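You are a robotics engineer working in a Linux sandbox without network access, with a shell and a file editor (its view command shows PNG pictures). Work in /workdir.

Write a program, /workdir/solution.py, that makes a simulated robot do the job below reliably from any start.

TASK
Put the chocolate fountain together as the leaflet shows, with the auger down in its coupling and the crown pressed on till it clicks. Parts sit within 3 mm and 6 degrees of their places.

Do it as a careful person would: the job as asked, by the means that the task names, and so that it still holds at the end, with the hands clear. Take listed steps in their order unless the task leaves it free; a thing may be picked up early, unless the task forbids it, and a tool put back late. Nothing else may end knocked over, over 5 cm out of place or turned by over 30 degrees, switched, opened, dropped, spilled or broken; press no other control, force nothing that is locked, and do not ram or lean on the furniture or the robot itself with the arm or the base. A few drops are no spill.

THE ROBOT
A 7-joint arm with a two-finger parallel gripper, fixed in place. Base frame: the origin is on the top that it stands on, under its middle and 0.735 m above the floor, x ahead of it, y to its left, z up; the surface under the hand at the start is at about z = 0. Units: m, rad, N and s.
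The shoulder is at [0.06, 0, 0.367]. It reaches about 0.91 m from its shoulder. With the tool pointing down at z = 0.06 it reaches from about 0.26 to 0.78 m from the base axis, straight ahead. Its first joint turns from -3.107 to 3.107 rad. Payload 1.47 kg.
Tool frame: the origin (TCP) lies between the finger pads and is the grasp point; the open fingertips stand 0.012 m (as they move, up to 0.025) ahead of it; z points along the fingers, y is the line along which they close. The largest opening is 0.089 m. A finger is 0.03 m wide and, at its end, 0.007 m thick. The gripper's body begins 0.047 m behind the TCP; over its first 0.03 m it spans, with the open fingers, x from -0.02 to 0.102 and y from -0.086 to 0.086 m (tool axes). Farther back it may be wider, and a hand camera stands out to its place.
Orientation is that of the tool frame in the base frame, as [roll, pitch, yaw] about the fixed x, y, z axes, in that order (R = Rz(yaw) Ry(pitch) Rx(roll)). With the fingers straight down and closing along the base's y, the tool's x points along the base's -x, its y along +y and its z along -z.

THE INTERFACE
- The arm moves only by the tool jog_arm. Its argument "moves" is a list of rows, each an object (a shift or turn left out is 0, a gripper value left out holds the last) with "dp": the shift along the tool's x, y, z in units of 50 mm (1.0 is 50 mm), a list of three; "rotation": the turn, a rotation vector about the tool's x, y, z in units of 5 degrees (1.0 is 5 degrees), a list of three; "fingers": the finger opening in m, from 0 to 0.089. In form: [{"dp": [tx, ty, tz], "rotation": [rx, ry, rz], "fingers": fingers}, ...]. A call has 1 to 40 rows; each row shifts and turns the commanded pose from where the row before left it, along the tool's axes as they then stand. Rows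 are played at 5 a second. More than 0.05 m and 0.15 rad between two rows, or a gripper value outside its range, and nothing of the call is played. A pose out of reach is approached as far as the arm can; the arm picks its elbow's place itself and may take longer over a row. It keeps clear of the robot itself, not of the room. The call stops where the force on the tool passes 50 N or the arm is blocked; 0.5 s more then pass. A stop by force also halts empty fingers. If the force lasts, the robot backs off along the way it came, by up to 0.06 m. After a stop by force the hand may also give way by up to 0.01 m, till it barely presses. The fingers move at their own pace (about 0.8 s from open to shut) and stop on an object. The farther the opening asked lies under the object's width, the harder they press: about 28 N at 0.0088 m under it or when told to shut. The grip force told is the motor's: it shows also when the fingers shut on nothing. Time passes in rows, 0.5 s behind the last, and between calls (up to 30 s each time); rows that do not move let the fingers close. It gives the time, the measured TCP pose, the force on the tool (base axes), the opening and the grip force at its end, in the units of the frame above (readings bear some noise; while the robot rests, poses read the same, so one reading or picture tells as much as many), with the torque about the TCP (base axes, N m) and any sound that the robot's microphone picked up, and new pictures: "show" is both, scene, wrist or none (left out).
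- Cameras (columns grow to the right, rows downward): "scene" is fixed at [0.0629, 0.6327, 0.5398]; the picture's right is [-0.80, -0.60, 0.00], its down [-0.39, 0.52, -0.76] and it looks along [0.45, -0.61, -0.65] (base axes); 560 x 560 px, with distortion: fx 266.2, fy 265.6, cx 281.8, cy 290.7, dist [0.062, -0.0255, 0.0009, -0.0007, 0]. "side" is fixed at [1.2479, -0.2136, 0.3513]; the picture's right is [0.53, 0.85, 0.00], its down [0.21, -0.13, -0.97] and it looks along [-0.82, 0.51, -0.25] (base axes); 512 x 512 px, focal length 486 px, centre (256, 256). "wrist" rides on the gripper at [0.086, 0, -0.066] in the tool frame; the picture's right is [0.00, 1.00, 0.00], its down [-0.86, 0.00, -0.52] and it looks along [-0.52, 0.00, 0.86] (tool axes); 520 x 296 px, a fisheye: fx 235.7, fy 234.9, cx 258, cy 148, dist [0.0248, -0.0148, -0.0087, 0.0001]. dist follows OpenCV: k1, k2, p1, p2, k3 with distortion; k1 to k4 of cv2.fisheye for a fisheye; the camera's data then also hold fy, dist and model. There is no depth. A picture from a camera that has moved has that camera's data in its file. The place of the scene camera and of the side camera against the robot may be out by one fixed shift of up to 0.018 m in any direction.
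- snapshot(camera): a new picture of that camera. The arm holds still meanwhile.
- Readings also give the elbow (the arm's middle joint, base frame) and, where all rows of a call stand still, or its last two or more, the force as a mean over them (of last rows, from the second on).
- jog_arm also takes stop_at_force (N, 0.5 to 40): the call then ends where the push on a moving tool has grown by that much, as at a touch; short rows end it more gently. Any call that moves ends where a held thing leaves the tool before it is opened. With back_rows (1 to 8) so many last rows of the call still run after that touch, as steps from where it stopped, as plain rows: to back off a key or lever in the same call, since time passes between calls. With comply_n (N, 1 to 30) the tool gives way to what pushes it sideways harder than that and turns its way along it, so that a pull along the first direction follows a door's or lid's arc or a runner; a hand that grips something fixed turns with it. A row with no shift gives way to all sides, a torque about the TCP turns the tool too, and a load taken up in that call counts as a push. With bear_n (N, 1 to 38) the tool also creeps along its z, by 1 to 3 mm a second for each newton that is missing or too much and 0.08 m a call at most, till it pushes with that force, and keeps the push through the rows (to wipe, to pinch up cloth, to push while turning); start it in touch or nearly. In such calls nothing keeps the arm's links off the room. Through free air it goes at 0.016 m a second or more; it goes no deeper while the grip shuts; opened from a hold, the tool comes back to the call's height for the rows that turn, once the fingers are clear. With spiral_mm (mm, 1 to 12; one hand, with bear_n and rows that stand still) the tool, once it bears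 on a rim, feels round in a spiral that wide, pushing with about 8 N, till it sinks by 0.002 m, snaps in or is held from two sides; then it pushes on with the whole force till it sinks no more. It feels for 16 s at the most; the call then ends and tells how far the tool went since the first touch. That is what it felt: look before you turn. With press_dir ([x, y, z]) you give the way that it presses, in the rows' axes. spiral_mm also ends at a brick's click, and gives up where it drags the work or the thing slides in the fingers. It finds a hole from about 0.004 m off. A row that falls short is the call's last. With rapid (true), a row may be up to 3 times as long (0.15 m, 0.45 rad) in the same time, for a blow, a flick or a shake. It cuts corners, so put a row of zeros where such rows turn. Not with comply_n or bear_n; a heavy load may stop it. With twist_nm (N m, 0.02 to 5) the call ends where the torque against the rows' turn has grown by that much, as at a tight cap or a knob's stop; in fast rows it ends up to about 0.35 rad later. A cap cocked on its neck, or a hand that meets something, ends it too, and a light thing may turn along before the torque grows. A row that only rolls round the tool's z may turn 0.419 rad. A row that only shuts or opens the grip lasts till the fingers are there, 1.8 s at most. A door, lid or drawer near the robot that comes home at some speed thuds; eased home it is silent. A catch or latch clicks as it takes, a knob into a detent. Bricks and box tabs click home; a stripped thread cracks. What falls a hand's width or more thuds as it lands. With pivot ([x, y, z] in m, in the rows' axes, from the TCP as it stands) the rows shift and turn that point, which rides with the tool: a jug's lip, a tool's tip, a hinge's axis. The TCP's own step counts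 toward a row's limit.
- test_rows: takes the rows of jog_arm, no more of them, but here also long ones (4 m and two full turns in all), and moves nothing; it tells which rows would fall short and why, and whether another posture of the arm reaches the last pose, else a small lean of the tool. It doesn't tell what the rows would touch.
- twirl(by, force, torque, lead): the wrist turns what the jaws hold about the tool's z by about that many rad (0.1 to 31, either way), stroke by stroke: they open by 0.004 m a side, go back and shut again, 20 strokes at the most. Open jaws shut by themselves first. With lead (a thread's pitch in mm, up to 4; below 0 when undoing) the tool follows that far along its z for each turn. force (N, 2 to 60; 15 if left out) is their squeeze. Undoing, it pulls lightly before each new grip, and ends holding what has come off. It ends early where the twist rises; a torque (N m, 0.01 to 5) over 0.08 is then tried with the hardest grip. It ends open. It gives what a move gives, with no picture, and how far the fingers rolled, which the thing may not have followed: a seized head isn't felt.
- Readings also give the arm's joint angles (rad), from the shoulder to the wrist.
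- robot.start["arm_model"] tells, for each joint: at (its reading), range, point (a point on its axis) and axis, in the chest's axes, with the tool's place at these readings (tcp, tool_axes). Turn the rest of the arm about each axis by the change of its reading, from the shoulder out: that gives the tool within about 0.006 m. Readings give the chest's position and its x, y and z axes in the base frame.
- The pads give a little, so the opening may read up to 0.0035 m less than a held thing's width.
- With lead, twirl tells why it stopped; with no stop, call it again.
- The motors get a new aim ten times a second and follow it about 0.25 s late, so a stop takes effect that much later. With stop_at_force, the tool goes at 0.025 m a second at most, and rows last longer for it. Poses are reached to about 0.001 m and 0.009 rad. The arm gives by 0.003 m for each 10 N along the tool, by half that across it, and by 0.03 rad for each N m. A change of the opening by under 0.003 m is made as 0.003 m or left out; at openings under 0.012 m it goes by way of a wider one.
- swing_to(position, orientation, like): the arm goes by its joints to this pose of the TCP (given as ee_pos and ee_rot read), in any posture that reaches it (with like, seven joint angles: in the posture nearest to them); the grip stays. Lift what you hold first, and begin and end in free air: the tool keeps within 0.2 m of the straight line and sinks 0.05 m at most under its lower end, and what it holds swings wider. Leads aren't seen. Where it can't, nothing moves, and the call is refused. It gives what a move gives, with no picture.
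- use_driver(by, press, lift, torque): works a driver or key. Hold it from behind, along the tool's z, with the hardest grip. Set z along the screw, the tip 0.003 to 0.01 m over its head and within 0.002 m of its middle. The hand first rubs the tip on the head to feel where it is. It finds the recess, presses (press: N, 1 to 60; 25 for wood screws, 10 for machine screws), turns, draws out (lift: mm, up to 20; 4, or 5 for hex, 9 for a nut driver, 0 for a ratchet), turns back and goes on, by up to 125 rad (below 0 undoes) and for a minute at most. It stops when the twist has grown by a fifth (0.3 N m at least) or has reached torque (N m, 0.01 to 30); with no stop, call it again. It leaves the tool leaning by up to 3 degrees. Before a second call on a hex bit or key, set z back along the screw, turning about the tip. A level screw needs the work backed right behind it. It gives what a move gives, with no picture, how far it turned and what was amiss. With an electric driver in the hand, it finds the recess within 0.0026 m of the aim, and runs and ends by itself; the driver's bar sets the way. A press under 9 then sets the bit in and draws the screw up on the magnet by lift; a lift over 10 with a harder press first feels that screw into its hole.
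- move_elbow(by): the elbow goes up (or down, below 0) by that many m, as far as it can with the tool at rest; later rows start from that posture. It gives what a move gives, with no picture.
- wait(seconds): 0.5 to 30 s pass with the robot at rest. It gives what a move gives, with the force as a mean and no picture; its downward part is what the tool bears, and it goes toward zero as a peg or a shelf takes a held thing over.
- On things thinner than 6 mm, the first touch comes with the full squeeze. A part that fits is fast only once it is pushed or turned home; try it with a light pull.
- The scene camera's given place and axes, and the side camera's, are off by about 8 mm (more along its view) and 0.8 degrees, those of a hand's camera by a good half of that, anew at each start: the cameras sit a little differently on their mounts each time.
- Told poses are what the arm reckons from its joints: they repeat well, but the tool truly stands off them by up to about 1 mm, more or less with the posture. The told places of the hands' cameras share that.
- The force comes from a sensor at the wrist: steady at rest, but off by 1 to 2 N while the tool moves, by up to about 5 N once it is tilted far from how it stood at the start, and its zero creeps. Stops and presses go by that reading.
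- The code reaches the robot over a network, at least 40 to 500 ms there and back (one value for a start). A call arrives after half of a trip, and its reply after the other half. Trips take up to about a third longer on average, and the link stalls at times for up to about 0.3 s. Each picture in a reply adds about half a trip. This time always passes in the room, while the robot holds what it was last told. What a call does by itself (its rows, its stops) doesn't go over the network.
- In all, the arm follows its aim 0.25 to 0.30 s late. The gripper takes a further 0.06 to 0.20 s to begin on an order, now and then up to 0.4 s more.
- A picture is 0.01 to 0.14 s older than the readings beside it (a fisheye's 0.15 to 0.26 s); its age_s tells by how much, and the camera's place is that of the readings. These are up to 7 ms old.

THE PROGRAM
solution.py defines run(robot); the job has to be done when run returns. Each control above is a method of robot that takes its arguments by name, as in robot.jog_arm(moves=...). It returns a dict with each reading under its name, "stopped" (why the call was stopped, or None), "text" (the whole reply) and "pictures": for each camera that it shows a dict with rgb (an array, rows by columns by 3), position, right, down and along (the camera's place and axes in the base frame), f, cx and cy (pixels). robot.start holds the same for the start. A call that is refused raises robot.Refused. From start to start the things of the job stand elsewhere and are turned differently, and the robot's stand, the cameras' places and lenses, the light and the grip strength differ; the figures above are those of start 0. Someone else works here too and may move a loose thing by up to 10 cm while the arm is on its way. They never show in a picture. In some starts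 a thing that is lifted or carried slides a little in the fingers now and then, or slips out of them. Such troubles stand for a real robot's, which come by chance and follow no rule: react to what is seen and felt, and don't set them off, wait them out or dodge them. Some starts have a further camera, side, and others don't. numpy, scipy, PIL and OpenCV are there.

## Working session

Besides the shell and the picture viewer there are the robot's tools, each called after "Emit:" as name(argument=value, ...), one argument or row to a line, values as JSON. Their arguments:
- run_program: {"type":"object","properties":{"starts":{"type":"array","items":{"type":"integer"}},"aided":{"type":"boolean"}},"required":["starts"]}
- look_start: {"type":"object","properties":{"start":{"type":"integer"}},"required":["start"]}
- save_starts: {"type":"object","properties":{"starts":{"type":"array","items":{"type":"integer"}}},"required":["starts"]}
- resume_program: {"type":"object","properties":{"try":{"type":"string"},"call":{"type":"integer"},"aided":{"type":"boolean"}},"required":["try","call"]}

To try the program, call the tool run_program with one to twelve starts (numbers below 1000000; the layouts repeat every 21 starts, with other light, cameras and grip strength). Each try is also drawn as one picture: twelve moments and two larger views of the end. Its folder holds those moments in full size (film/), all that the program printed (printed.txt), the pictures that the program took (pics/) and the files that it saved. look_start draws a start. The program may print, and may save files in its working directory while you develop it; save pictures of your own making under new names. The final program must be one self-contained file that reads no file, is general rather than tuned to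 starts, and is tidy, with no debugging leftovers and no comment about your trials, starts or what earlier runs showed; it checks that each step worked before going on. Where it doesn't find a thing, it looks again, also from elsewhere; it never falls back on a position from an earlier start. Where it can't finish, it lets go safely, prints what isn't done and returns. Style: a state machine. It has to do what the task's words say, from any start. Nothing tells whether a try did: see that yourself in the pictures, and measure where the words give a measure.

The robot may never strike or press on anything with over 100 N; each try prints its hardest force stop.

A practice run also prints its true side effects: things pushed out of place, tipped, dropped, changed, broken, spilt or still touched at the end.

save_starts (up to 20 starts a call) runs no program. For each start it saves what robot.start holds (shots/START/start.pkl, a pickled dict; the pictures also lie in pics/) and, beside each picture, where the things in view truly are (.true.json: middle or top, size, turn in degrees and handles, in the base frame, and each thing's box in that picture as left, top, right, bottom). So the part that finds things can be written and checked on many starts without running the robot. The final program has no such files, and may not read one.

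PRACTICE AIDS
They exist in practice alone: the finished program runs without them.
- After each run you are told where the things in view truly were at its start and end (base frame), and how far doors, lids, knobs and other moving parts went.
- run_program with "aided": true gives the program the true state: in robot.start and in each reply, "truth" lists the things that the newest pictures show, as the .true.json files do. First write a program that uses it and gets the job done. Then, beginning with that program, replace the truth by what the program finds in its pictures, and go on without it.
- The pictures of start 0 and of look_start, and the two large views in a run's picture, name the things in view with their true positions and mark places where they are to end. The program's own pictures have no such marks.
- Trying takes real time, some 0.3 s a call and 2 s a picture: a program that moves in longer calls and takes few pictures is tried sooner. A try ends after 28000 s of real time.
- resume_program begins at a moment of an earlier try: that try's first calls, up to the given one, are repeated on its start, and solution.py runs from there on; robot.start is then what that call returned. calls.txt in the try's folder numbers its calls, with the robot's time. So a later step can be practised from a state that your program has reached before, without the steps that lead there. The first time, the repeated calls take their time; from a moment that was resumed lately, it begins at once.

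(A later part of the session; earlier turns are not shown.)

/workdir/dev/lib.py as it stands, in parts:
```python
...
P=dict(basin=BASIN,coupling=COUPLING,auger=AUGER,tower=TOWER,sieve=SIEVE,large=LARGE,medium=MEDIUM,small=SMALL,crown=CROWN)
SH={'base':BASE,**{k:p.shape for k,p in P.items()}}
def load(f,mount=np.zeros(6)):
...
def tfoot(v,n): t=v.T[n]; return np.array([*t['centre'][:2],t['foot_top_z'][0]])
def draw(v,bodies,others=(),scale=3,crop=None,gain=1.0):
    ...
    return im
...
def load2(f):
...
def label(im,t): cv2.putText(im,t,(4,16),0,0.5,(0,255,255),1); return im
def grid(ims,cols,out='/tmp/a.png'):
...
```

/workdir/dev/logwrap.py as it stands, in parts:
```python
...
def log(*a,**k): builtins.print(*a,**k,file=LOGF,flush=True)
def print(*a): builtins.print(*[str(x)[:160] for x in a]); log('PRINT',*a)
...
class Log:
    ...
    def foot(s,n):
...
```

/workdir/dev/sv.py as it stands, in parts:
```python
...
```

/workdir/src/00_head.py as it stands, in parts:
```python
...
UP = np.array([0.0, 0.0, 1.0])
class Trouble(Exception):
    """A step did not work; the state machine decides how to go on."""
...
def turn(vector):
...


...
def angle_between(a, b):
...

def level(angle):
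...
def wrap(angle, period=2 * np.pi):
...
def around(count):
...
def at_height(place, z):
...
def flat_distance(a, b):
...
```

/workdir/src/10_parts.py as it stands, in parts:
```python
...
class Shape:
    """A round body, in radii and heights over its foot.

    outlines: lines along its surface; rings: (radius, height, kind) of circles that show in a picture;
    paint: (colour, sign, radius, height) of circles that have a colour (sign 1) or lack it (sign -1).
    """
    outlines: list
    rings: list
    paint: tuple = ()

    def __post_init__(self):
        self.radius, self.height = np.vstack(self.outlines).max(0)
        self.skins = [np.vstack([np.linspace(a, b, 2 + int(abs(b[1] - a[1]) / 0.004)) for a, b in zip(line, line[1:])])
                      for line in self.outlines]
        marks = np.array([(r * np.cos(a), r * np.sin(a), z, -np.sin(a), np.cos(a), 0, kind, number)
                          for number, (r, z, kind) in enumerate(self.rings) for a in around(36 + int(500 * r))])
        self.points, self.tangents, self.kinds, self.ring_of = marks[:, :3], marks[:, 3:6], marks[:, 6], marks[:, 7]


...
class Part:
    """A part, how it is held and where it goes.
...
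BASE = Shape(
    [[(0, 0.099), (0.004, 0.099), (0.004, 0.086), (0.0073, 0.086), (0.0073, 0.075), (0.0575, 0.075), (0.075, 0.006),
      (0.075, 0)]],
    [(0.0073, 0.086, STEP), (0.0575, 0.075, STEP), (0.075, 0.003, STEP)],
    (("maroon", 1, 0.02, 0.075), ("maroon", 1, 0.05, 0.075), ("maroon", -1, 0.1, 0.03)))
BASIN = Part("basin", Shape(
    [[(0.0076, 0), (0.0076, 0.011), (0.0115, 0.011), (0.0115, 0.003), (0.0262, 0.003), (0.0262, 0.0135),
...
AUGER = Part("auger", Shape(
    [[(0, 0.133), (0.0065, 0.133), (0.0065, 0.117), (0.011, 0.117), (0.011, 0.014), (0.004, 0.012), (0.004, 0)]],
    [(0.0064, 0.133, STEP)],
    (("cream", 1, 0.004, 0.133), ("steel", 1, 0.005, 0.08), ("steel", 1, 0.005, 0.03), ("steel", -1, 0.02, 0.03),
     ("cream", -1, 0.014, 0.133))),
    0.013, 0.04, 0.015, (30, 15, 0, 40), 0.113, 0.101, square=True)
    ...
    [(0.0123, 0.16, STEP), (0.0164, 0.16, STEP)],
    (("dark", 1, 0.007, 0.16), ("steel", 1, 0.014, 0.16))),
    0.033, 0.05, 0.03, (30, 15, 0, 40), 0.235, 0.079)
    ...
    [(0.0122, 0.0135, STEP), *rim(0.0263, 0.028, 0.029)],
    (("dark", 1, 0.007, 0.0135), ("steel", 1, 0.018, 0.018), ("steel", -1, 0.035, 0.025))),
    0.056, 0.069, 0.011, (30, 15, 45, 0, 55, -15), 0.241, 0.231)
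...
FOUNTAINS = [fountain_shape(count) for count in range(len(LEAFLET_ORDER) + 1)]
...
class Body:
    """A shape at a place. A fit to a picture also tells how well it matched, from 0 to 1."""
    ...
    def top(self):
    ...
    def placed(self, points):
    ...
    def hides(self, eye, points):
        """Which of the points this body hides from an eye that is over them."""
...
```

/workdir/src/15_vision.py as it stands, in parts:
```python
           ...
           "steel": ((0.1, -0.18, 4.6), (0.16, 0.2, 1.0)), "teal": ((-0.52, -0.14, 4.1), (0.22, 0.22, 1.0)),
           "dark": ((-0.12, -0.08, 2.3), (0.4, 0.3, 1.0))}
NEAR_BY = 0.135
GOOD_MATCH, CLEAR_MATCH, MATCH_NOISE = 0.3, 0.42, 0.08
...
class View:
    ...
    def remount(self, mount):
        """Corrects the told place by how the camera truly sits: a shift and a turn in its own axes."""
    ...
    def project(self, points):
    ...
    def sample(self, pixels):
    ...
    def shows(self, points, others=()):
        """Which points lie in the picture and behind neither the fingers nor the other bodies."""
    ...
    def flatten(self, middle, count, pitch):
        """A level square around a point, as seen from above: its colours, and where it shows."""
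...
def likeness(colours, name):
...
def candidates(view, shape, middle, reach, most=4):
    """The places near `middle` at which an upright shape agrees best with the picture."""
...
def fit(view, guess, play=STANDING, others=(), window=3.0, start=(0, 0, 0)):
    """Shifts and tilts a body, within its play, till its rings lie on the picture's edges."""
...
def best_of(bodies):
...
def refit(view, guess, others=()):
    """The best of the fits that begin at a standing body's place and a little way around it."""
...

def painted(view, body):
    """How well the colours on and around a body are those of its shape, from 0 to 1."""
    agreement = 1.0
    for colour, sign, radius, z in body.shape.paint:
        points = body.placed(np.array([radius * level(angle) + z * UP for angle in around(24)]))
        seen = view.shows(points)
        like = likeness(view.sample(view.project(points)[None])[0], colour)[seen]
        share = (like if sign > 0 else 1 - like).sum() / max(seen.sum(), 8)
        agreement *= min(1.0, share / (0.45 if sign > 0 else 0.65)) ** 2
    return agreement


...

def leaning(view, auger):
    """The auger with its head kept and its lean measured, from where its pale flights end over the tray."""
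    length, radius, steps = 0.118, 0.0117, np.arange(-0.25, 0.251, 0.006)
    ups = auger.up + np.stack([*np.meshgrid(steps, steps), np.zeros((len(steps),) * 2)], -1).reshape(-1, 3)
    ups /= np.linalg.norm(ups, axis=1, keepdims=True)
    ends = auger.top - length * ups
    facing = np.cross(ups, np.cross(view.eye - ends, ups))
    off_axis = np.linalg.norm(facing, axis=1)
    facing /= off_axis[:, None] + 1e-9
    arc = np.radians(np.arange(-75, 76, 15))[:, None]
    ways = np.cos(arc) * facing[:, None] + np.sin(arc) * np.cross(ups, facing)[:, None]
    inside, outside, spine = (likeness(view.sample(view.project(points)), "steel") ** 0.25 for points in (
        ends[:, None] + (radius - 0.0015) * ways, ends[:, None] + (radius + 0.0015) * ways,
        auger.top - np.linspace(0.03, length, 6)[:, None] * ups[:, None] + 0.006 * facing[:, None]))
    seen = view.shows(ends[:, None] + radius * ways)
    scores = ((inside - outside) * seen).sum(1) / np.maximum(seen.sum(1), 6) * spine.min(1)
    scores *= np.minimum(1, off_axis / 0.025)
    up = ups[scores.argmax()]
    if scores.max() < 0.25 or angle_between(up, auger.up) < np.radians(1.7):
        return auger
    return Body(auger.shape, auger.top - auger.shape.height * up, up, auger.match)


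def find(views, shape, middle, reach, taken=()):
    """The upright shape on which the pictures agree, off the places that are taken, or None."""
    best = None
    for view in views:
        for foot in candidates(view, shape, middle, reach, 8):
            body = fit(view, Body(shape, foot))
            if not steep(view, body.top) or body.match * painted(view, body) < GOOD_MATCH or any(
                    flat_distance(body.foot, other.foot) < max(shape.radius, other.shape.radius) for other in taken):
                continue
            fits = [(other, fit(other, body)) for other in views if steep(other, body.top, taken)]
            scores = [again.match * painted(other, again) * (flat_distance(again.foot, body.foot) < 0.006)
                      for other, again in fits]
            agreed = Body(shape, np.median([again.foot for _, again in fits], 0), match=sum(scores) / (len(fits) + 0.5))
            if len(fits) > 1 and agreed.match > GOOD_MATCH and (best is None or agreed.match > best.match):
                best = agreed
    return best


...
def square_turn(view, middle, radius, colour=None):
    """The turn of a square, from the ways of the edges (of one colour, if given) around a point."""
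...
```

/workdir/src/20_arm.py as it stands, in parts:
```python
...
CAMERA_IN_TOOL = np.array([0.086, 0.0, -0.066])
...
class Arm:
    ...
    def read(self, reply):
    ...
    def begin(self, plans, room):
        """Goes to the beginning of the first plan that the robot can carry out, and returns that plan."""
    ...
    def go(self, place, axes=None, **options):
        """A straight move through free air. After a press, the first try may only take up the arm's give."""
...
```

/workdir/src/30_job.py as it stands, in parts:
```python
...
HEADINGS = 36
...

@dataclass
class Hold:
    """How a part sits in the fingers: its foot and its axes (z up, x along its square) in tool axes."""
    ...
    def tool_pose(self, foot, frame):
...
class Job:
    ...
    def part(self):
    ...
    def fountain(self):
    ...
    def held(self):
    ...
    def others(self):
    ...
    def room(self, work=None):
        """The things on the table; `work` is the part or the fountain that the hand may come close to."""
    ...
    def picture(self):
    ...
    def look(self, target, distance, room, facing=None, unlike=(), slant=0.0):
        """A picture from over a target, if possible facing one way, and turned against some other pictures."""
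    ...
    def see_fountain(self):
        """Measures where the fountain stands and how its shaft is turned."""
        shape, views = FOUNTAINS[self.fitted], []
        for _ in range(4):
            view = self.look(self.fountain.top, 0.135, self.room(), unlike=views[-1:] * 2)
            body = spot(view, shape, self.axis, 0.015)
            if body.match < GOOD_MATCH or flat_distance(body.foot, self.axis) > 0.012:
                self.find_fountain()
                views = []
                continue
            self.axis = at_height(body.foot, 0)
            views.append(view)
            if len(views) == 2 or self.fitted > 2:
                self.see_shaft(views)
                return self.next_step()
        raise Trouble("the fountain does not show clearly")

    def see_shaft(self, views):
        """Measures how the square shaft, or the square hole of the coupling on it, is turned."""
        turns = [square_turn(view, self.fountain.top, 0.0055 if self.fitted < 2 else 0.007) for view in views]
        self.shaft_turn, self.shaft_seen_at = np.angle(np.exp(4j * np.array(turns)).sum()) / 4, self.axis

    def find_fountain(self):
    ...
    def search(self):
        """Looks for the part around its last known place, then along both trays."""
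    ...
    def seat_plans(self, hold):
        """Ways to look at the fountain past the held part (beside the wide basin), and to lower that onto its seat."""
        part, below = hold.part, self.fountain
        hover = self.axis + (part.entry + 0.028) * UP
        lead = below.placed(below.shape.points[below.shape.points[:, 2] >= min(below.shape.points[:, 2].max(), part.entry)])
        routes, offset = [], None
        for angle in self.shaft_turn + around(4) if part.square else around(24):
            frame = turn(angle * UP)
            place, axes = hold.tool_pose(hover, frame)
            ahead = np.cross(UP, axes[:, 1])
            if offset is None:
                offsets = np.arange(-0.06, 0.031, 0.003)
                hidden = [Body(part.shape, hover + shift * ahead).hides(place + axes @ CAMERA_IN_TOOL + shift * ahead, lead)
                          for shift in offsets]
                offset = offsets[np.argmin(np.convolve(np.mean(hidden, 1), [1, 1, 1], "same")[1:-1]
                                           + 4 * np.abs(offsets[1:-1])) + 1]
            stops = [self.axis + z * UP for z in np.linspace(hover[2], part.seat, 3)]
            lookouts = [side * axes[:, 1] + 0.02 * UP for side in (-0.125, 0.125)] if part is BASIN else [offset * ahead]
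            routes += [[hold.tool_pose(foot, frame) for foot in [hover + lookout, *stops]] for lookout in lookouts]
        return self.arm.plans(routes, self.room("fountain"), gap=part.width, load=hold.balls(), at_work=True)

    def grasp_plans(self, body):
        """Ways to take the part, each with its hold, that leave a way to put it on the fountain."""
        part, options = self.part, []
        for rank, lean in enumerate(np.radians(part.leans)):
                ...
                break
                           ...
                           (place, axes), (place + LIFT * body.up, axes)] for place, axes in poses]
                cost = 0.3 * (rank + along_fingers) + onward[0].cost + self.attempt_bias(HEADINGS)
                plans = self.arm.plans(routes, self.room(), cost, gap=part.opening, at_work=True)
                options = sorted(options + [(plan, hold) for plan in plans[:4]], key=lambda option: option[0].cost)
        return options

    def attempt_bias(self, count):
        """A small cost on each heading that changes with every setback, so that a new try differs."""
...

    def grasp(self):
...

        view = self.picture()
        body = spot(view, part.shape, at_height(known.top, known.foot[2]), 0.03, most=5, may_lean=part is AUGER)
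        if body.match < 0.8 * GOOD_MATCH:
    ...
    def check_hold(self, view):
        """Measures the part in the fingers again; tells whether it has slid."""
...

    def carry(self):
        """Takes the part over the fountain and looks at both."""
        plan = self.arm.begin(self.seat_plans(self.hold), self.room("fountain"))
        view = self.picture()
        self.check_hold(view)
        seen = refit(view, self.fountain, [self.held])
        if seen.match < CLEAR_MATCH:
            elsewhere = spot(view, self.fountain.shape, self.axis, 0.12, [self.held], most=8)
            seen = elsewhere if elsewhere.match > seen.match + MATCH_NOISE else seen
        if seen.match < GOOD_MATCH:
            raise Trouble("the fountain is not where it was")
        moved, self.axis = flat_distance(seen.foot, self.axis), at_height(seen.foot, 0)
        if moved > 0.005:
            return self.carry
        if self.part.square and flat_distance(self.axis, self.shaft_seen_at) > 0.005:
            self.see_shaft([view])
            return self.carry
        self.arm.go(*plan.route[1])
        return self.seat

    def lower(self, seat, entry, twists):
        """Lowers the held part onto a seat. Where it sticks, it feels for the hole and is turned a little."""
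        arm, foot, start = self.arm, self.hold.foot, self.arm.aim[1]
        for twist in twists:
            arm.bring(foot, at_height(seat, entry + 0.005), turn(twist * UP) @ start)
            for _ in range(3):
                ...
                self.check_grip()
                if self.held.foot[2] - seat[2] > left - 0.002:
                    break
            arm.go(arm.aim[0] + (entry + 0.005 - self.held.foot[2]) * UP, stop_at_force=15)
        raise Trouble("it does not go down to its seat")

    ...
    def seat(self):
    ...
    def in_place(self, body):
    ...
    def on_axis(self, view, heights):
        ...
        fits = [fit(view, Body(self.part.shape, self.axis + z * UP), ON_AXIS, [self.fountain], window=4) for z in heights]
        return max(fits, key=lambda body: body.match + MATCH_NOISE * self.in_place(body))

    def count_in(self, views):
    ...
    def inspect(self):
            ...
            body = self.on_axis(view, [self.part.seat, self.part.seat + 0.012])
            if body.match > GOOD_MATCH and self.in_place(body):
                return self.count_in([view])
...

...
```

View /tmp/a.png

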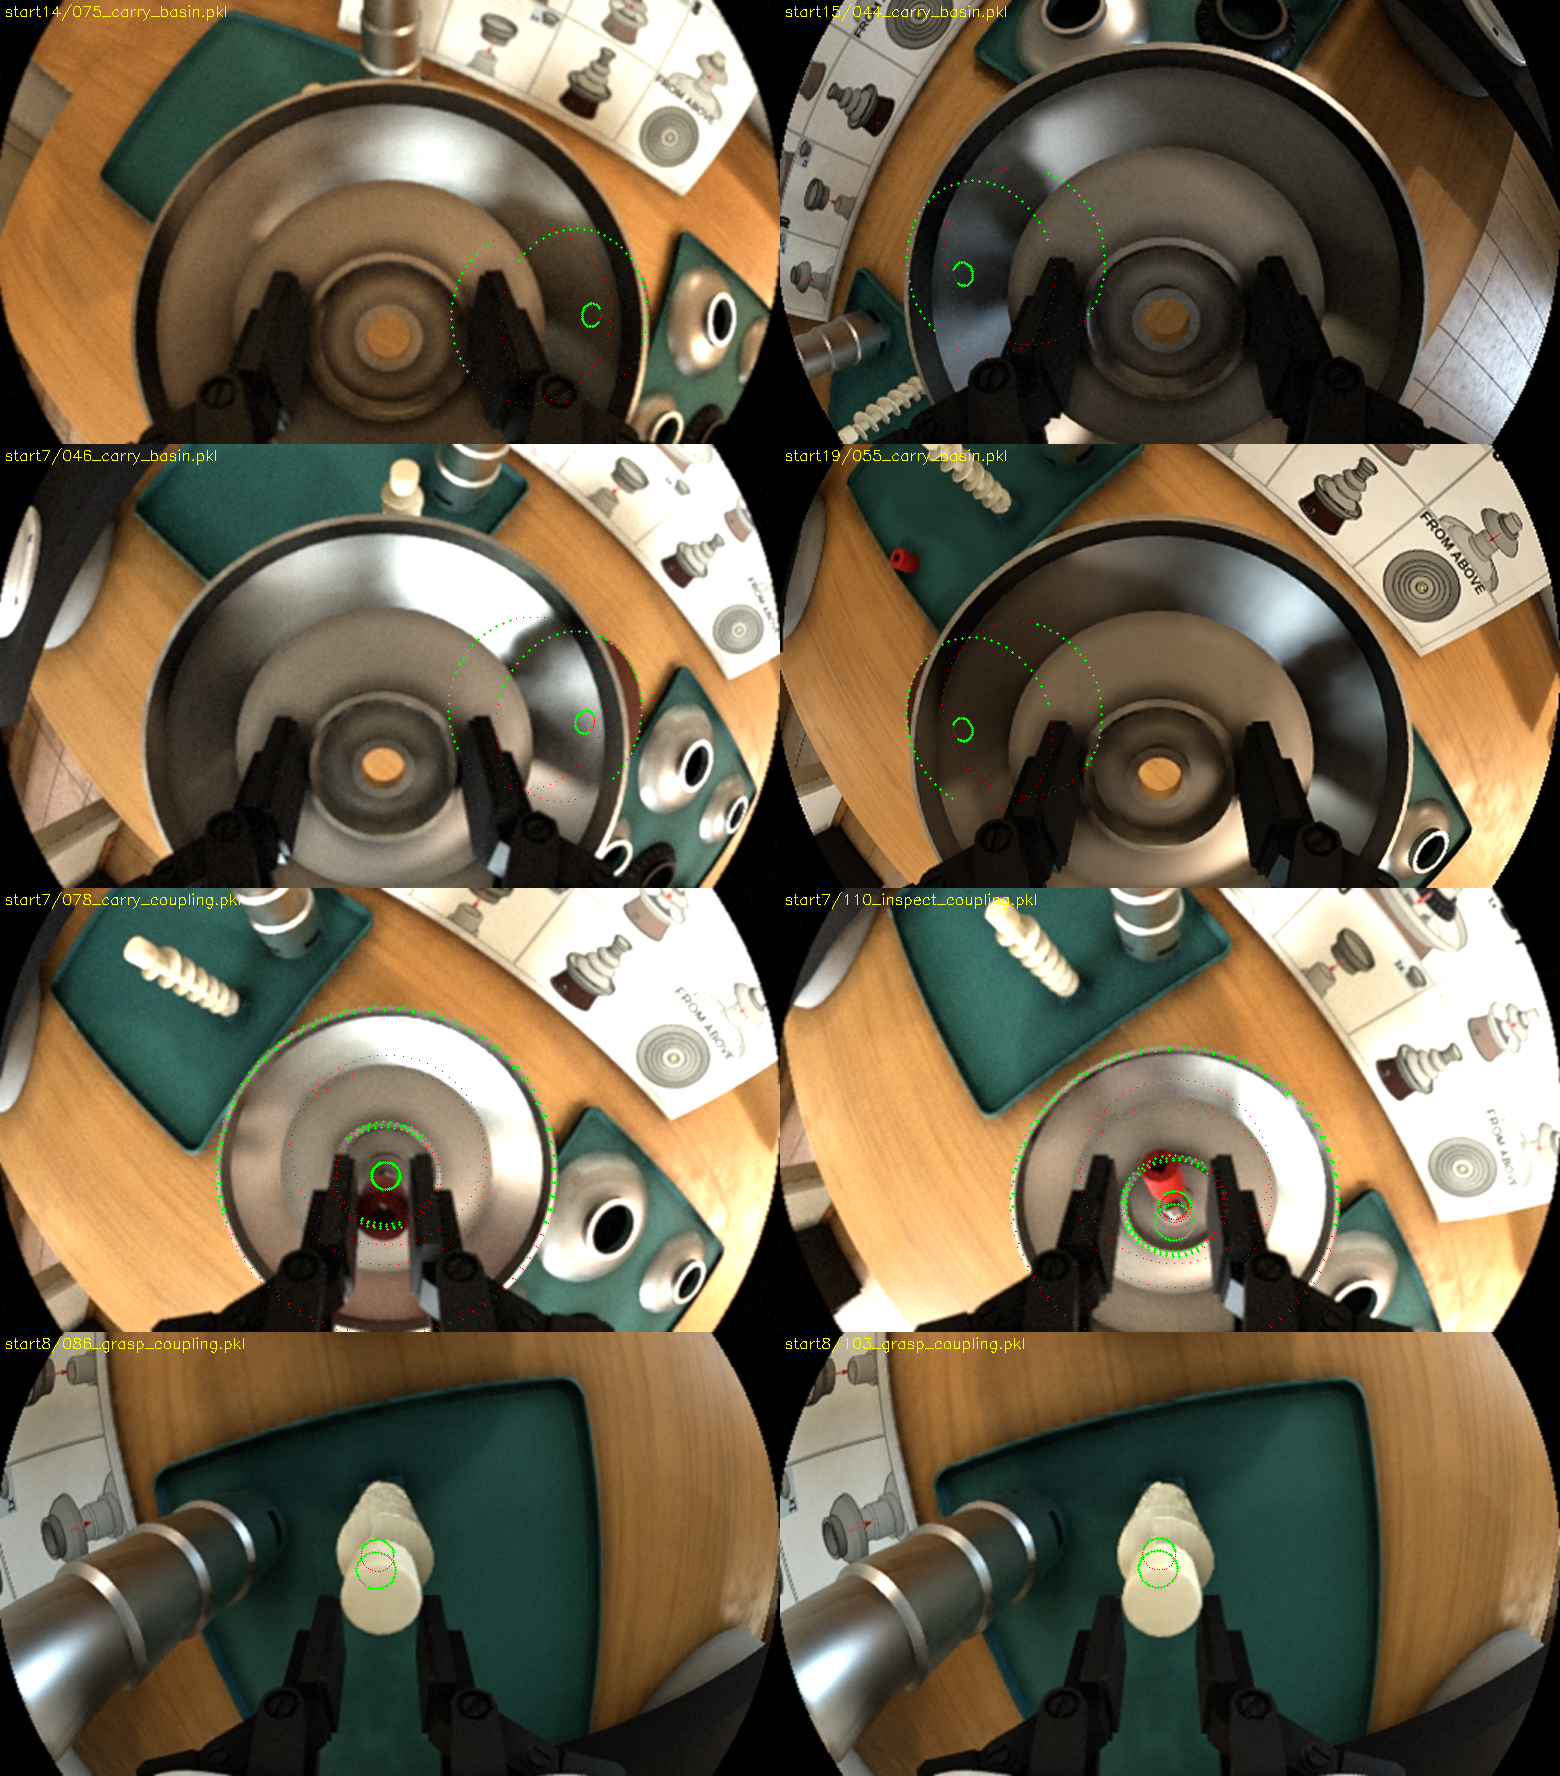

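```bash
cd /workdir && cat > dev/seat.py <<'E'
import re,sys,glob,numpy as np
name=sys.argv[1]
for d in sorted(sum([glob.glob(f'/workdir/runs/{p}_start*') for p in sys.argv[2:]],[])):
    L=open(d+'/log.txt').read(); turn=re.findall(r'ERR see_fountain.*turn (\S+)',L)
    for m in re.finditer(rf'(ERR carry {name}[^\n]*)\nSTATE seat {name}.*?\n(.*?)\n  ERR seat',L,re.S):
        a=re.search(r'axis (\[.*?\]) held (\[.*?\])(?: tilt (\d+))?(?: sq (\S+))?',m[1]); e=np.array(eval(a[1]))-np.array(eval(a[2]))[:2]
        out=[];p0=None
        for l in m[2].splitlines():
            p=re.search(r' p(\[.*?\]) F(\[.*?\])',l)
            if not p: continue
            q=np.array(eval(p[1]))*1000
            if "'stop_at_force': 4" in l or 'bear_n' in l or "'stop_at_force': 15" in l:
                if p0 is None: p0=q
                k='S' if 'spiral' in l else 'b' if 'bear' in l else 'U' if '15}' in l else 'd'
                why='' if k!='S' else '*' if 'sank' in l else '~' if 'stopped' not in l else '?'
                out.append(f"{k}{why}({q[0]-p0[0]:.1f},{q[1]-p0[1]:.1f},{q[2]-p0[2]:.0f})" if k=='S' else k+f'{q[2]-p0[2]:.0f}' if out else f'{k}@{q[2]:.0f}')
        print(d[14:].replace('_start',':'),'err',e.round(1),'sq',a[4],'turn',turn[0] if turn else '',' '.join(out)[:150])
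E
python dev/seat.py 'drive coupling' 013 014 015 016; echo; python dev/seat.py basin 013 014 015 016 | grep S; echo; python dev/seat.py auger 013 014 015 016 | grep S
```

```text
013:0 err [-0.7  0.7] sq -3.4 turn 1.6 d@132 S*(-1.1,-0.2,-9) d-9
013:5 err [-1.7  1.3] sq 0.1 turn 1.2 d@125
014:18 err [-0.3  1.2] sq -1.3 turn -0.1 d@131 S*(0.0,0.2,-10) d-10
014:3 err [ 1.6 -0.1] sq -1.1 turn 2.0 d@135 S*(-1.1,-0.6,-10) d-10
014:5 err [-0.3  1. ] sq 0.1 turn 0.3 d@125
015:1 err [ 0.2 -0.3] sq -1.9 turn -1.9 d@135 S*(-1.0,1.1,-10) d-10
015:10 err [0. 1.] sq 1.5 turn 0.3 d@124
015:11 err [ 0.1 -0.8] sq 1.6 turn -2.4 d@135 S*(-0.1,0.6,-10) d-10
015:12 err [0.1 4.1] sq 9.3 turn 1.6 d@137 S~(-0.5,-4.3,-3) d-2 S*(-0.7,-4.3,-12) d-12
015:18 err [-0.1  0.4] sq 0.1 turn 2.2 d@132 S*(-2.0,0.8,-9) d-10
015:8 err [-0.1 -1.3] sq -1.0 turn 0.1 d@125
015:9 err [0.2 0.1] sq 0.6 turn 2.5 d@125
016:13 err [0.9 1.2] sq 0.1 turn 4.1 d@136 S*(-0.6,-0.7,-10) d-10
016:15 err [0.3 1.7] sq -0.9 turn -4.7 d@135 S*(-2.8,1.5,-8) d-10
016:16 err [-0.4 -0.7] sq -0.6 turn 0.5 d@125
016:17 err [1.1 0.6] sq -2.0 turn -0.1 d@136 S*(-0.5,-0.1,-10) d-10
016:2 err [0.8 1.4] sq 0.8 turn 2.8 d@135 S*(-1.0,-1.0,-11) d-11
016:20 err [-0.1 -0.3] sq 0.7 turn 0.7 d@125
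016:4 err [-0.5  0. ] sq -1.5 turn 0.7 d@134 S~(-0.2,0.6,-9) d-9
016:6 err [0.1 1.1] sq -1.2 turn 0.9 d@134 S*(-1.7,1.2,-9) d-9
016:7 err [-0.4 -0.5] sq 0.1 turn -0.6 d@135 S*(-5.2,0.2,0) U6 d3 S~(-6.6,0.2,0) d-0 S~(-13.7,4.1,-1) U2 U8 d3 S~(-4.6,2.9,-1) d-1 S*(-17.6,5.4,-14) d-14

015:1 err [-0.6 -1.7] sq None turn -1.9 d@116 S*(0.6,0.7,-11) d-11
015:12 err [-0.6  3.8] sq None turn 1.6 d@118 S*(0.7,-2.8,-12) d-12
015:4 err [-1.1  8.9] sq None turn 0.2 d@128 S*(0.3,-5.9,-14) d-14 S*(0.8,-9.2,-25) d-25
015:8 err [-0.6 -1.4] sq None turn 0.1 d@116 S~(-0.7,-0.5,-11) d-11
016:13 err [4.5 1.8] sq None turn 4.1 d@118 S*(-2.7,-0.3,-13) d-13
016:16 err [ 4.  -1.5] sq None turn 0.5 d@128 S*(-2.7,2.0,-22) d-22
016:7 err [-1.8 -0.6] sq None turn -0.6 d@112 S~(1.5,5.0,-6) d-6
016:8 err [-1.1 -0.8] sq None turn 5.9 d@112 S~(-0.8,-0.5,-7) d-7

014:18 err [ 1.3 -1.5] sq 3.3 turn -0.1 d@260 S~(0.1,-3.2,-1) U1
```

```bash
cd /workdir && cat > dev/v9.py <<'E'
exec(open('/workdir/dev/lib.py').read())
ims=[];E=[]
for d in sorted(glob.glob('runs/01[56]_start*')):
  for f in sorted(glob.glob(d+'/*see_fountain_basin.pkl'))[:2]:
    v=load2(f); ax=at_height(tfoot(v,'base'),0); b=fit(v,Body(BASE,ax))
    if b.match<0.4 or v.eye[2]>0.3: continue
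    yaw=np.radians(v.T['base']['yaw']); e=np.degrees(wrap(square_turn(v,b.top,0.0055)-yaw,np.pi/2)); E.append(e)
    c,_=v.flatten(b.top,60,0.00018); im=np.clip(c[:,:,::-1]*1.5,0,255).astype(np.uint8).copy()
    pts=np.array([60+0.004*2**.5/0.00018*level(yaw+np.pi/4+a)[:2] for a in around(4)]); 
    for p in pts: cv2.circle(im,tuple(np.round(p).astype(int).tolist()),1,(0,255,0),-1)
    ims.append(label(im,'%.1f'%e))
print(np.round(E,1),np.std(E)); grid(ims,12)
E
python dev/v9.py
```

```text
[ -2.8  -2.   -2.9  -0.9   1.6   2.1  -0.8   1.7  -2.7   1.8   1.4   0.7  -0.    1.6   2.4   1.7   0.8   2.2   0.6 -10.6   2.6  -2.7   0.8  -1.3  43.    4.7   0.4   0.7   0.8   2.9  -0.9   1.3   0.5
   1.4   1.4   2.8   2.5] 7.357724707315919
```

View /tmp/a.png

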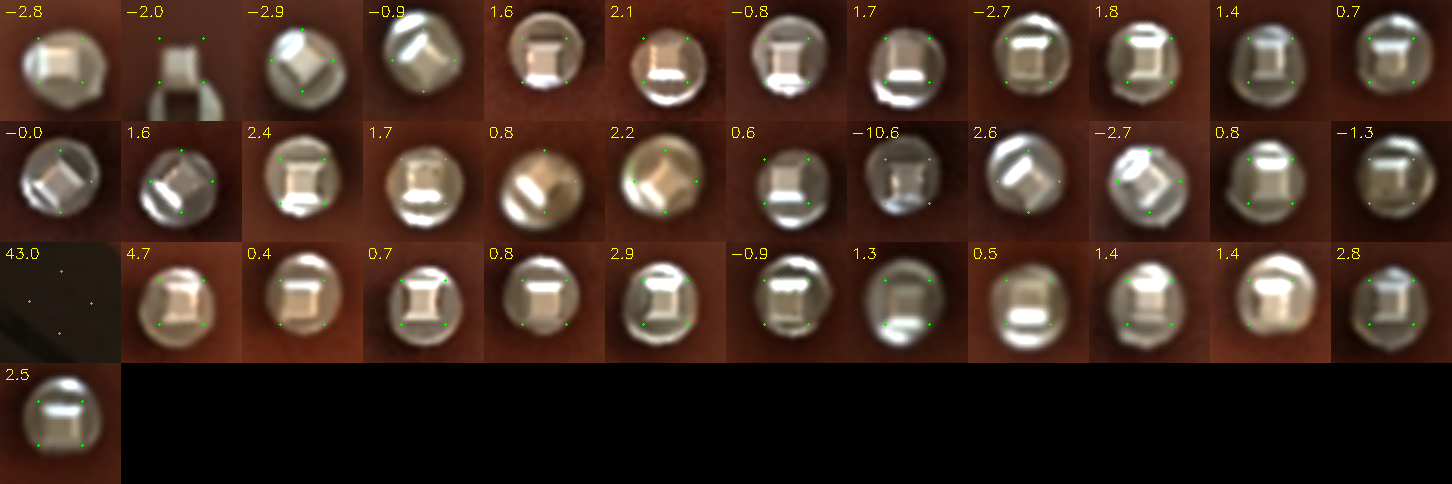

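```bash
cd /workdir && cat > dev/sub.py <<'E'
def sub(p,pairs):
    s=open(p).read()
    for a,b in pairs:
        assert s.count(a)==1,(p,a,s.count(a))
        s=s.replace(a,b)
    open(p,'w').write(s)
def between(p,a,b,new):
    s=open(p).read(); i=s.index(a); j=s.index(b,i); open(p,'w').write(s[:i]+new+s[j:])
E
python - <<'E'
exec(open('/workdir/dev/sub.py').read())
sub('src/10_parts.py',[
('''    paint: (colour, sign, radius, height) of circles that have a colour (sign 1) or lack it (sign -1).
''','''    paint: (colour, sign, radius, height) of circles that have a colour (sign 1) or lack it (sign -1),
    the first of which shows also when the body is on the fountain.
'''),
('''(("dark", 1, 0.007, 0.16), ("steel", 1, 0.014, 0.16))''','''(("steel", 1, 0.014, 0.16), ("dark", 1, 0.007, 0.16))'''),
('''(("dark", 1, 0.007, 0.0135), ("steel", 1, 0.018, 0.018), ''','''(("steel", 1, 0.018, 0.018), ("dark", 1, 0.007, 0.0135), '''),
('''BASIN = Part(''','''SHAFT_PAINT = (("steel", 1, 0.003, 0.09),)
BASIN = Part('''),
])
between('src/15_vision.py','def painted(view, body):','def leaning(','''def painted(view, body, paint=None):
    """How well the colours on and around a body are those of its shape (or of `paint`), from 0 to 1."""
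    agreement = 1.0
    for colour, sign, radius, z in paint or body.shape.paint:
        points = body.placed(np.array([radius * level(angle) + z * UP for angle in around(24)]))
        seen = view.shows(points)
        like = likeness(view.sample(view.project(points)[None])[0], colour)[seen]
        share = (like if sign > 0 else 1 - like).sum() / max(seen.sum(), 8)
        agreement *= min(1.0, share / (0.45 if sign > 0 else 0.65)) ** 2
    return agreement


def in_line(view, point, others):
    """Whether a point lies on one line of sight with the top of another body, which may look the same."""
    sights = [other.top - view.eye for other in others]
    return any(angle_between(point - view.eye, sight) * np.linalg.norm(sight) < 0.012 for sight in sights)


def steep(view, point, others=()):
    """Whether the picture shows a point by itself, and from high enough to measure it."""
    return (view.shows(point[None], others)[0] and not in_line(view, point, others)
            and angle_between(view.eye - point, UP) < np.radians(55))


def spot(view, shape, middle, reach, others=(), most=3, may_lean=False):
    """The standing shape that matches one picture best near `middle`."""
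    bodies = [fit(view, Body(shape, foot), others=others) for foot in candidates(view, shape, middle, reach, most)]
    if may_lean:
        bodies = [leaning(view, body) for body in bodies]
    for body in bodies:
        body.match *= painted(view, body) * (shape in FOUNTAINS or not in_line(view, body.top, others))
    return best_of(bodies)


''')
sub('src/10_parts.py',[('@dataclass\nclass Shape:','@dataclass(eq=False)\nclass Shape:')])
sub('src/15_vision.py',[('''if not steep(view, body.top) or body.match''','''if not steep(view, body.top, taken) or body.match''')])
sub('src/30_job.py',[
('''            if len(views) == 2 or self.fitted > 2:''','''            if len(views) == 3 or self.fitted > 2:'''),
('''        for _ in range(4):
            view = self.look(self.fountain.top, 0.135''','''        for _ in range(6):
            view = self.look(self.fountain.top, 0.135'''),
('''        shape, views = FOUNTAINS[self.fitted], []
''','''        shape, views, places = FOUNTAINS[self.fitted], [], []
'''),
('''                views = []
                continue
            self.axis = at_height(body.foot, 0)
            views.append(view)
''','''                views, places = [], []
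                continue
            views.append(view)
            places.append(body.foot)
            self.axis = at_height(np.median(places, 0), 0)
'''),
('''        self.shaft_turn, self.shaft_seen_at = np.angle(np.exp(4j * np.array(turns)).sum()) / 4, self.axis
''','''        self.shaft_turn = min(turns, key=lambda angle: np.abs(wrap(np.array(turns) - angle, np.pi / 2)).sum())
        self.shaft_seen_at = self.axis
'''),
('''        """Ways to look at the fountain past the held part (beside the wide basin), and to lower that onto its seat."""''',
 '''        """Ways to look at the fountain past or through the held part, and to lower that onto its seat."""'''),
('''            lookouts = [side * axes[:, 1] + 0.02 * UP for side in (-0.125, 0.125)] if part is BASIN else [offset * ahead]
            routes += [[hold.tool_pose(foot, frame) for foot in [hover + lookout, *stops]] for lookout in lookouts]
''','''            routes.append([hold.tool_pose(foot, frame) for foot in [hover + offset * ahead, *stops]])
'''),
('''                cost = 0.3 * (rank + along_fingers) + onward[0].cost + self.attempt_bias(HEADINGS)
''','''                cost = 0.3 * (rank + along_fingers) + onward[0].cost + self.attempt_bias(HEADINGS)
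                cost += [4 * self.hidden_share(body, route[:2]) for route in routes]
'''),
('''    def attempt_bias(self, count):''','''    def hidden_share(self, body, poses):
        """How much of a body's top the other parts would hide from the camera in the worse of some tool poses."""
        points = body.top + np.array([0.012 * level(angle) for angle in around(6)])
        tall = [other for other in self.others() if other.top[2] > body.top[2] + 0.02]
        return max([other.hides(place + axes @ CAMERA_IN_TOOL, points).mean() for place, axes in poses for other in tall],
                   default=0.0)

    def attempt_bias(self, count):'''),
('''known.foot[2]), 0.03, most=5, may_lean=part is AUGER)''','''known.foot[2]), 0.03, self.others(), 5, part is AUGER)'''),
('''                if self.held.foot[2] - seat[2] > left - 0.002:
                    break
''','''                if self.held.foot[2] - seat[2] > left - 0.002 or flat_distance(self.held.foot, seat) > self.part.stray:
                    break
'''),
('''            if body.match > GOOD_MATCH and self.in_place(body):''','''            if body.match > GOOD_MATCH and self.in_place(body):'''),
('''        return max(fits, key=lambda body: body.match + MATCH_NOISE * self.in_place(body))
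''','''        body = max(fits, key=lambda body: body.match + MATCH_NOISE * self.in_place(body))
        body.match *= painted(view, body, body.shape.paint[:1])
        return body
'''),
])
between('src/30_job.py','    def carry(self):','    def lower(','''    def carry(self):
        """Takes the part over the fountain and looks at both."""
        plan = self.arm.begin(self.seat_plans(self.hold), self.room("fountain"))
        view = self.picture()
        self.check_hold(view)
        seen = self.fountain_past_part(view)
        if seen.match < GOOD_MATCH or self.part.square and flat_distance(seen.foot, self.shaft_seen_at) > 0.02:
            raise Trouble("the fountain is not where it was")
        moved, self.axis = flat_distance(seen.foot, self.axis), at_height(seen.foot, 0)
        if moved > 0.005:
            return self.carry
        self.arm.go(*plan.route[1])
        return self.seat

    def fountain_past_part(self, view):
        """The fountain as it shows past the held part. The basin leaves just the shaft to be seen, through its hole."""
        if self.part is BASIN:
            return Body(BASE, self.axis, match=painted(view, self.fountain, SHAFT_PAINT))
        seen = refit(view, self.fountain, [self.held])
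        if seen.match > CLEAR_MATCH:
            return seen
        elsewhere = spot(view, self.fountain.shape, self.axis, 0.12, [self.held], most=8)
        return elsewhere if elsewhere.match > seen.match + MATCH_NOISE else seen

''')
sub('src/30_job.py',[('> self.part.stray:','> (0.006 if self.part.square else 0.012):')])
E
cat > dev/v10.py <<'E'
exec(open('/workdir/dev/lib.py').read())
ims=[];out=[]
for f in sorted(glob.glob('runs/01[345]_start*/*carry_basin.pkl')):
    v=load2(f); ax=at_height(tfoot(v,'base'),0)
    out.append(round(min(painted(v,Body(BASE,ax+0.0015*level(a)),SHAFT_PAINT) for a in around(4)),2))
    ims.append(label(draw(v,[Body(BASE,ax)],scale=3,crop=60,gain=1.5),str(out[-1])))
print(out); grid(ims,13)
R={}
for f in sorted(glob.glob('runs/01[3456]_start*/*inspect_*.pkl')):
    v=load2(f); k=f.split('_')[-1][:-4]
    if abs(tfoot(v,k)[2]-P[k].seat)>0.004: continue
    b=fit(v,Body(SH[k],tfoot(v,k))); R.setdefault(k,[]).append(painted(v,b,b.shape.paint[:1]))
print({k:np.percentile(v,[0,20]).round(2).tolist() for k,v in R.items()})
E
export OMP_NUM_THREADS=1; python dev/v10.py;  (python dev/sv.py '016_start1*' > /tmp/s1.txt & python dev/sv.py '016_start[2-9]*' > /tmp/s2.txt; wait); cat /tmp/s1.txt /tmp/s2.txt
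```

```text
[np.float64(0.89), np.float64(0.82), np.float64(0.53), np.float64(0.25), np.float64(0.6), np.float64(0.37), np.float64(0.18), np.float64(0.4), np.float64(0.43), np.float64(0.55), 1.0, np.float64(0.42), np.float64(0.33)]
{'basin': [1.0, 1.0], 'coupling': [1.0, 1.0], 'auger': [1.0, 1.0], 'tower': [1.0, 1.0], 'sieve': [1.0, 1.0], 'large': [1.0, 1.0], 'medium': [1.0, 1.0], 'small': [1.0, 1.0], 'crown': [1.0, 1.0]}
016_start13 4 bas 0.65 lar 0.54 med 0.53 sie 0.55 sma 0.52 cro 0.69 tow 0.57 aug 0.54 cou 0.60 11s
016_start14 4 BASIN -- lar 0.48 med 0.40 sie 0.45 sma 0.42 cro 0.40 tow 0.40 aug 0.34 !!5 cou 0.54 12s
016_start15 4 bas 0.65 lar 0.53 med 0.54 sie 0.59 sma 0.52 cro 0.74 tow 0.63 aug 0.59 cou 0.61 12s
016_start16 4 bas 0.49 lar 0.54 med 0.48 sie 0.52 sma 0.49 cro 0.69 tow 0.45 aug 0.59 cou 0.62 12s
016_start17 4 bas 0.50 lar 0.53 med 0.50 sie 0.54 sma 0.47 cro 0.72 tow 0.58 aug 0.55 cou 0.56 12s
016_start19 4 bas 0.67 lar 0.54 med 0.55 sie 0.60 sma 0.53 cro 0.73 tow 0.62 aug 0.66 cou 0.69 12s
016_start2 4 bas 0.65 lar 0.57 med 0.53 sie 0.56 sma 0.51 cro 0.70 TOWER -- aug 0.56 cou 0.61 11s
016_start20 4 bas 0.69 lar 0.58 med 0.57 sie 0.60 sma 0.57 cro 0.73 TOWER -- aug 0.61 cou 0.69 12s
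016_start4 4 bas 0.64 lar 0.57 med 0.60 sie 0.55 sma 0.56 cro 0.72 TOWER -- aug 0.53 cou 0.63 12s
016_start6 4 bas 0.31 lar 0.48 med 0.41 sie 0.42 sma 0.40 cro 0.51 tow 0.44 aug 0.50 cou 0.55 13s
016_start7 4 bas 0.47 lar 0.50 med 0.44 sie 0.46 sma 0.41 cro 0.59 tow 0.50 aug 0.57 cou 0.54 12s
016_start8 4 bas 0.59 lar 0.50 med 0.48 sie 0.56 sma 0.47 cro 0.71 tow 0.57 aug 0.63 cou 0.61 12s
```

View /tmp/a.png

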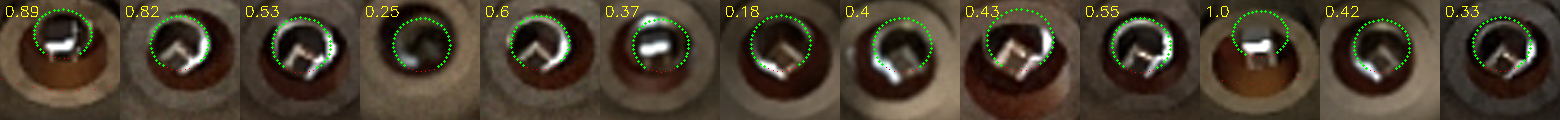

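```bash
cd /workdir && python - <<'E'
exec(open('/workdir/dev/sub.py').read())
sub('src/10_parts.py',[('SHAFT_PAINT = (("steel"','SHAFT_PAINT = (("grey"')])
sub('src/15_vision.py',[('''(0.4, 0.3, 1.0))}''','''(0.4, 0.3, 1.0)), "grey": ((0.1, -0.15, 4.0), (0.2, 0.25, 3.0))}''')])
E
python dev/v10.py | head -1 | sed 's/np.float64//g'; grep "ERR survey" runs/016_start{14,6,7}/log.txt | cut -c1-420; cat > dev/v11.py <<'E'
exec(open('/workdir/dev/lib.py').read())
ims=[]
for d,n in (('runs/016_start14',6),('runs/016_start6',3)):
    mount=pickle.load(open(sorted(glob.glob(d+'/*.pkl'))[-1],'rb'))['mount']; T={}
    fs=sorted(glob.glob(d+'/*survey*.pkl'))
    for f in fs[::-1]: T.update(load2(f).T)
    for f in fs[1:n+1]:
        v=load2(f); v.remount(mount); v.T=T; bs=[fit(v,Body(SH[k],tfoot(v,k))) for k in SH]
        print(f[9:],v.eye,' '.join(f'{k[:3]} {b.match:.2f}*{painted(v,b):.1f}/{flat_distance(b.foot,tfoot(v,k))*1000:.0f}' for k,b in zip(SH,bs) if steep(v,b.top)))
        ims.append(label(draw(v,[],scale=1,gain=1.0),f[5:]))
grid(ims,3)
E
python dev/v11.py
```

```text
[1.0, 1.0, 1.0, 1.0, 1.0, 1.0, (0.56), 1.0, (0.77), 1.0, 1.0, 1.0, 1.0]
runs/016_start14/log.txt:  ERR survey basin axis [3.5, 1.9] {'large tier': [-1.0, 0.4], 'medium tier': [-0.4, 0.5], 'lump sieve': [-0.7, 0.5], 'small tier': [-0.3, -0.3], 'crown': [0.2, 0.6], 'tower': [-0.4, 0.6], 'auger': [-2.0, 1.6], 'drive coupling': [-0.8, 0.2]} mount [1.5, 1.1, 5.8, -4.2, -1.6, 3.4]
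runs/016_start14/log.txt:  ERR survey basin axis [-2.6, 2.3] {'large tier': [-1.0, 0.9], 'medium tier': [-1.3, 1.1], 'lump sieve': [-0.3, 1.0], 'small tier': [-0.1, -0.0], 'crown': [0.3, 1.0], 'tower': [-0.7, 1.3], 'auger': [-0.1, 1.2], 'drive coupling': [-0.6, 0.6], 'basin': [-1.0, 0.4]} mount [0.3, -0.8, 4.1, -8.6, -0.1, 4.4]
runs/016_start6/log.txt:  ERR survey basin axis [-0.8, 2.1] {'basin': [-0.4, 0.6], 'large tier': [-0.2, 0.4], 'medium tier': [-1.4, -0.1], 'lump sieve': [-0.1, -0.0], 'small tier': [-0.7, -0.2], 'crown': [-0.5, -0.2], 'tower': [-0.4, 0.7], 'auger': [-0.0, -0.1], 'drive coupling': [-0.3, 0.8]} mount [-3.8, -1.6, -3.5, -0.0, 9.4, -1.1]
runs/016_start7/log.txt:  ERR survey basin axis [-1.1, -2.3] {'basin': [-0.8, -0.6], 'large tier': [-0.3, -1.3], 'medium tier': [-0.5, -1.0], 'lump sieve': [-0.8, -0.6], 'small tier': [-1.3, -1.2], 'crown': [-2.0, -1.0], 'tower': [-0.8, -1.1], 'auger': [-0.7, -0.8], 'drive coupling': [-1.2, -1.4]} mount [4.4, 1.3, -3.4, -4.5, -7.5, 6.3]
start14/007_survey_basin.pkl [0.45 0.24 0.5 ] bas 0.60*1.0/0 bas 0.43*0.8/1 cou 0.65*1.0/2 aug 0.65*1.0/1 tow 0.50*0.7/1 sie 0.54*1.0/2 lar 0.53*1.0/1 med 0.50*0.9/1 sma 0.47*1.0/1 cro 0.73*0.4/1
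start14/010_survey_basin.pkl [0.65 0.37 0.37] bas 0.66*0.4/1 cou 0.67*1.0/2 aug 0.55*0.9/1 tow 0.66*1.0/1
start14/013_survey_basin.pkl [0.33 0.05 0.37] sie 0.56*1.0/0 lar 0.65*1.0/1 med 0.54*1.0/1 sma 0.57*1.0/0 cro 0.76*1.0/0
start14/016_survey_basin.pkl [0.55 0.34 0.44] bas 0.67*1.0/1 bas 0.59*0.6/1 cou 0.70*1.0/1 aug 0.64*1.0/1 tow 0.54*1.0/1 sie 0.54*1.0/2 lar 0.51*1.0/1 med 0.41*0.4/1 sma 0.46*0.8/2 cro 0.65*0.0/3
start14/019_survey_basin.pkl [0.41 0.13 0.44] bas 0.60*1.0/0 sie 0.65*1.0/1 lar 0.55*1.0/1 med 0.48*1.0/1 sma 0.50*1.0/1 cro 0.69*0.9/1
start14/022_survey_basin.pkl [ 0.29 -0.09  0.44] sie 0.48*1.0/1 lar 0.56*1.0/1 med 0.50*1.0/2 sma 0.48*1.0/1 cro 0.58*1.0/1
start6/009_survey_basin.pkl [ 0.49 -0.15  0.5 ] bas 0.43*1.0/1 bas 0.36*1.0/2 cou 0.60*1.0/1 aug 0.73*1.0/0 tow 0.52*1.0/1 sie 0.54*1.0/0 lar 0.56*1.0/0 med 0.47*1.0/2 sma 0.47*1.0/1 cro 0.72*0.8/1
start6/012_survey_basin.pkl [ 0.71 -0.21  0.37] bas 0.59*0.7/0 cou 0.68*1.0/1 aug 0.56*1.0/0 tow 0.56*1.0/1
start6/016_survey_basin.pkl [ 0.21 -0.23  0.38] bas 0.58*1.0/1 cou 0.63*1.0/1 sie 0.50*1.0/0 lar 0.63*1.0/0 med 0.58*1.0/1 sma 0.55*1.0/0 cro 0.69*1.0/1
```

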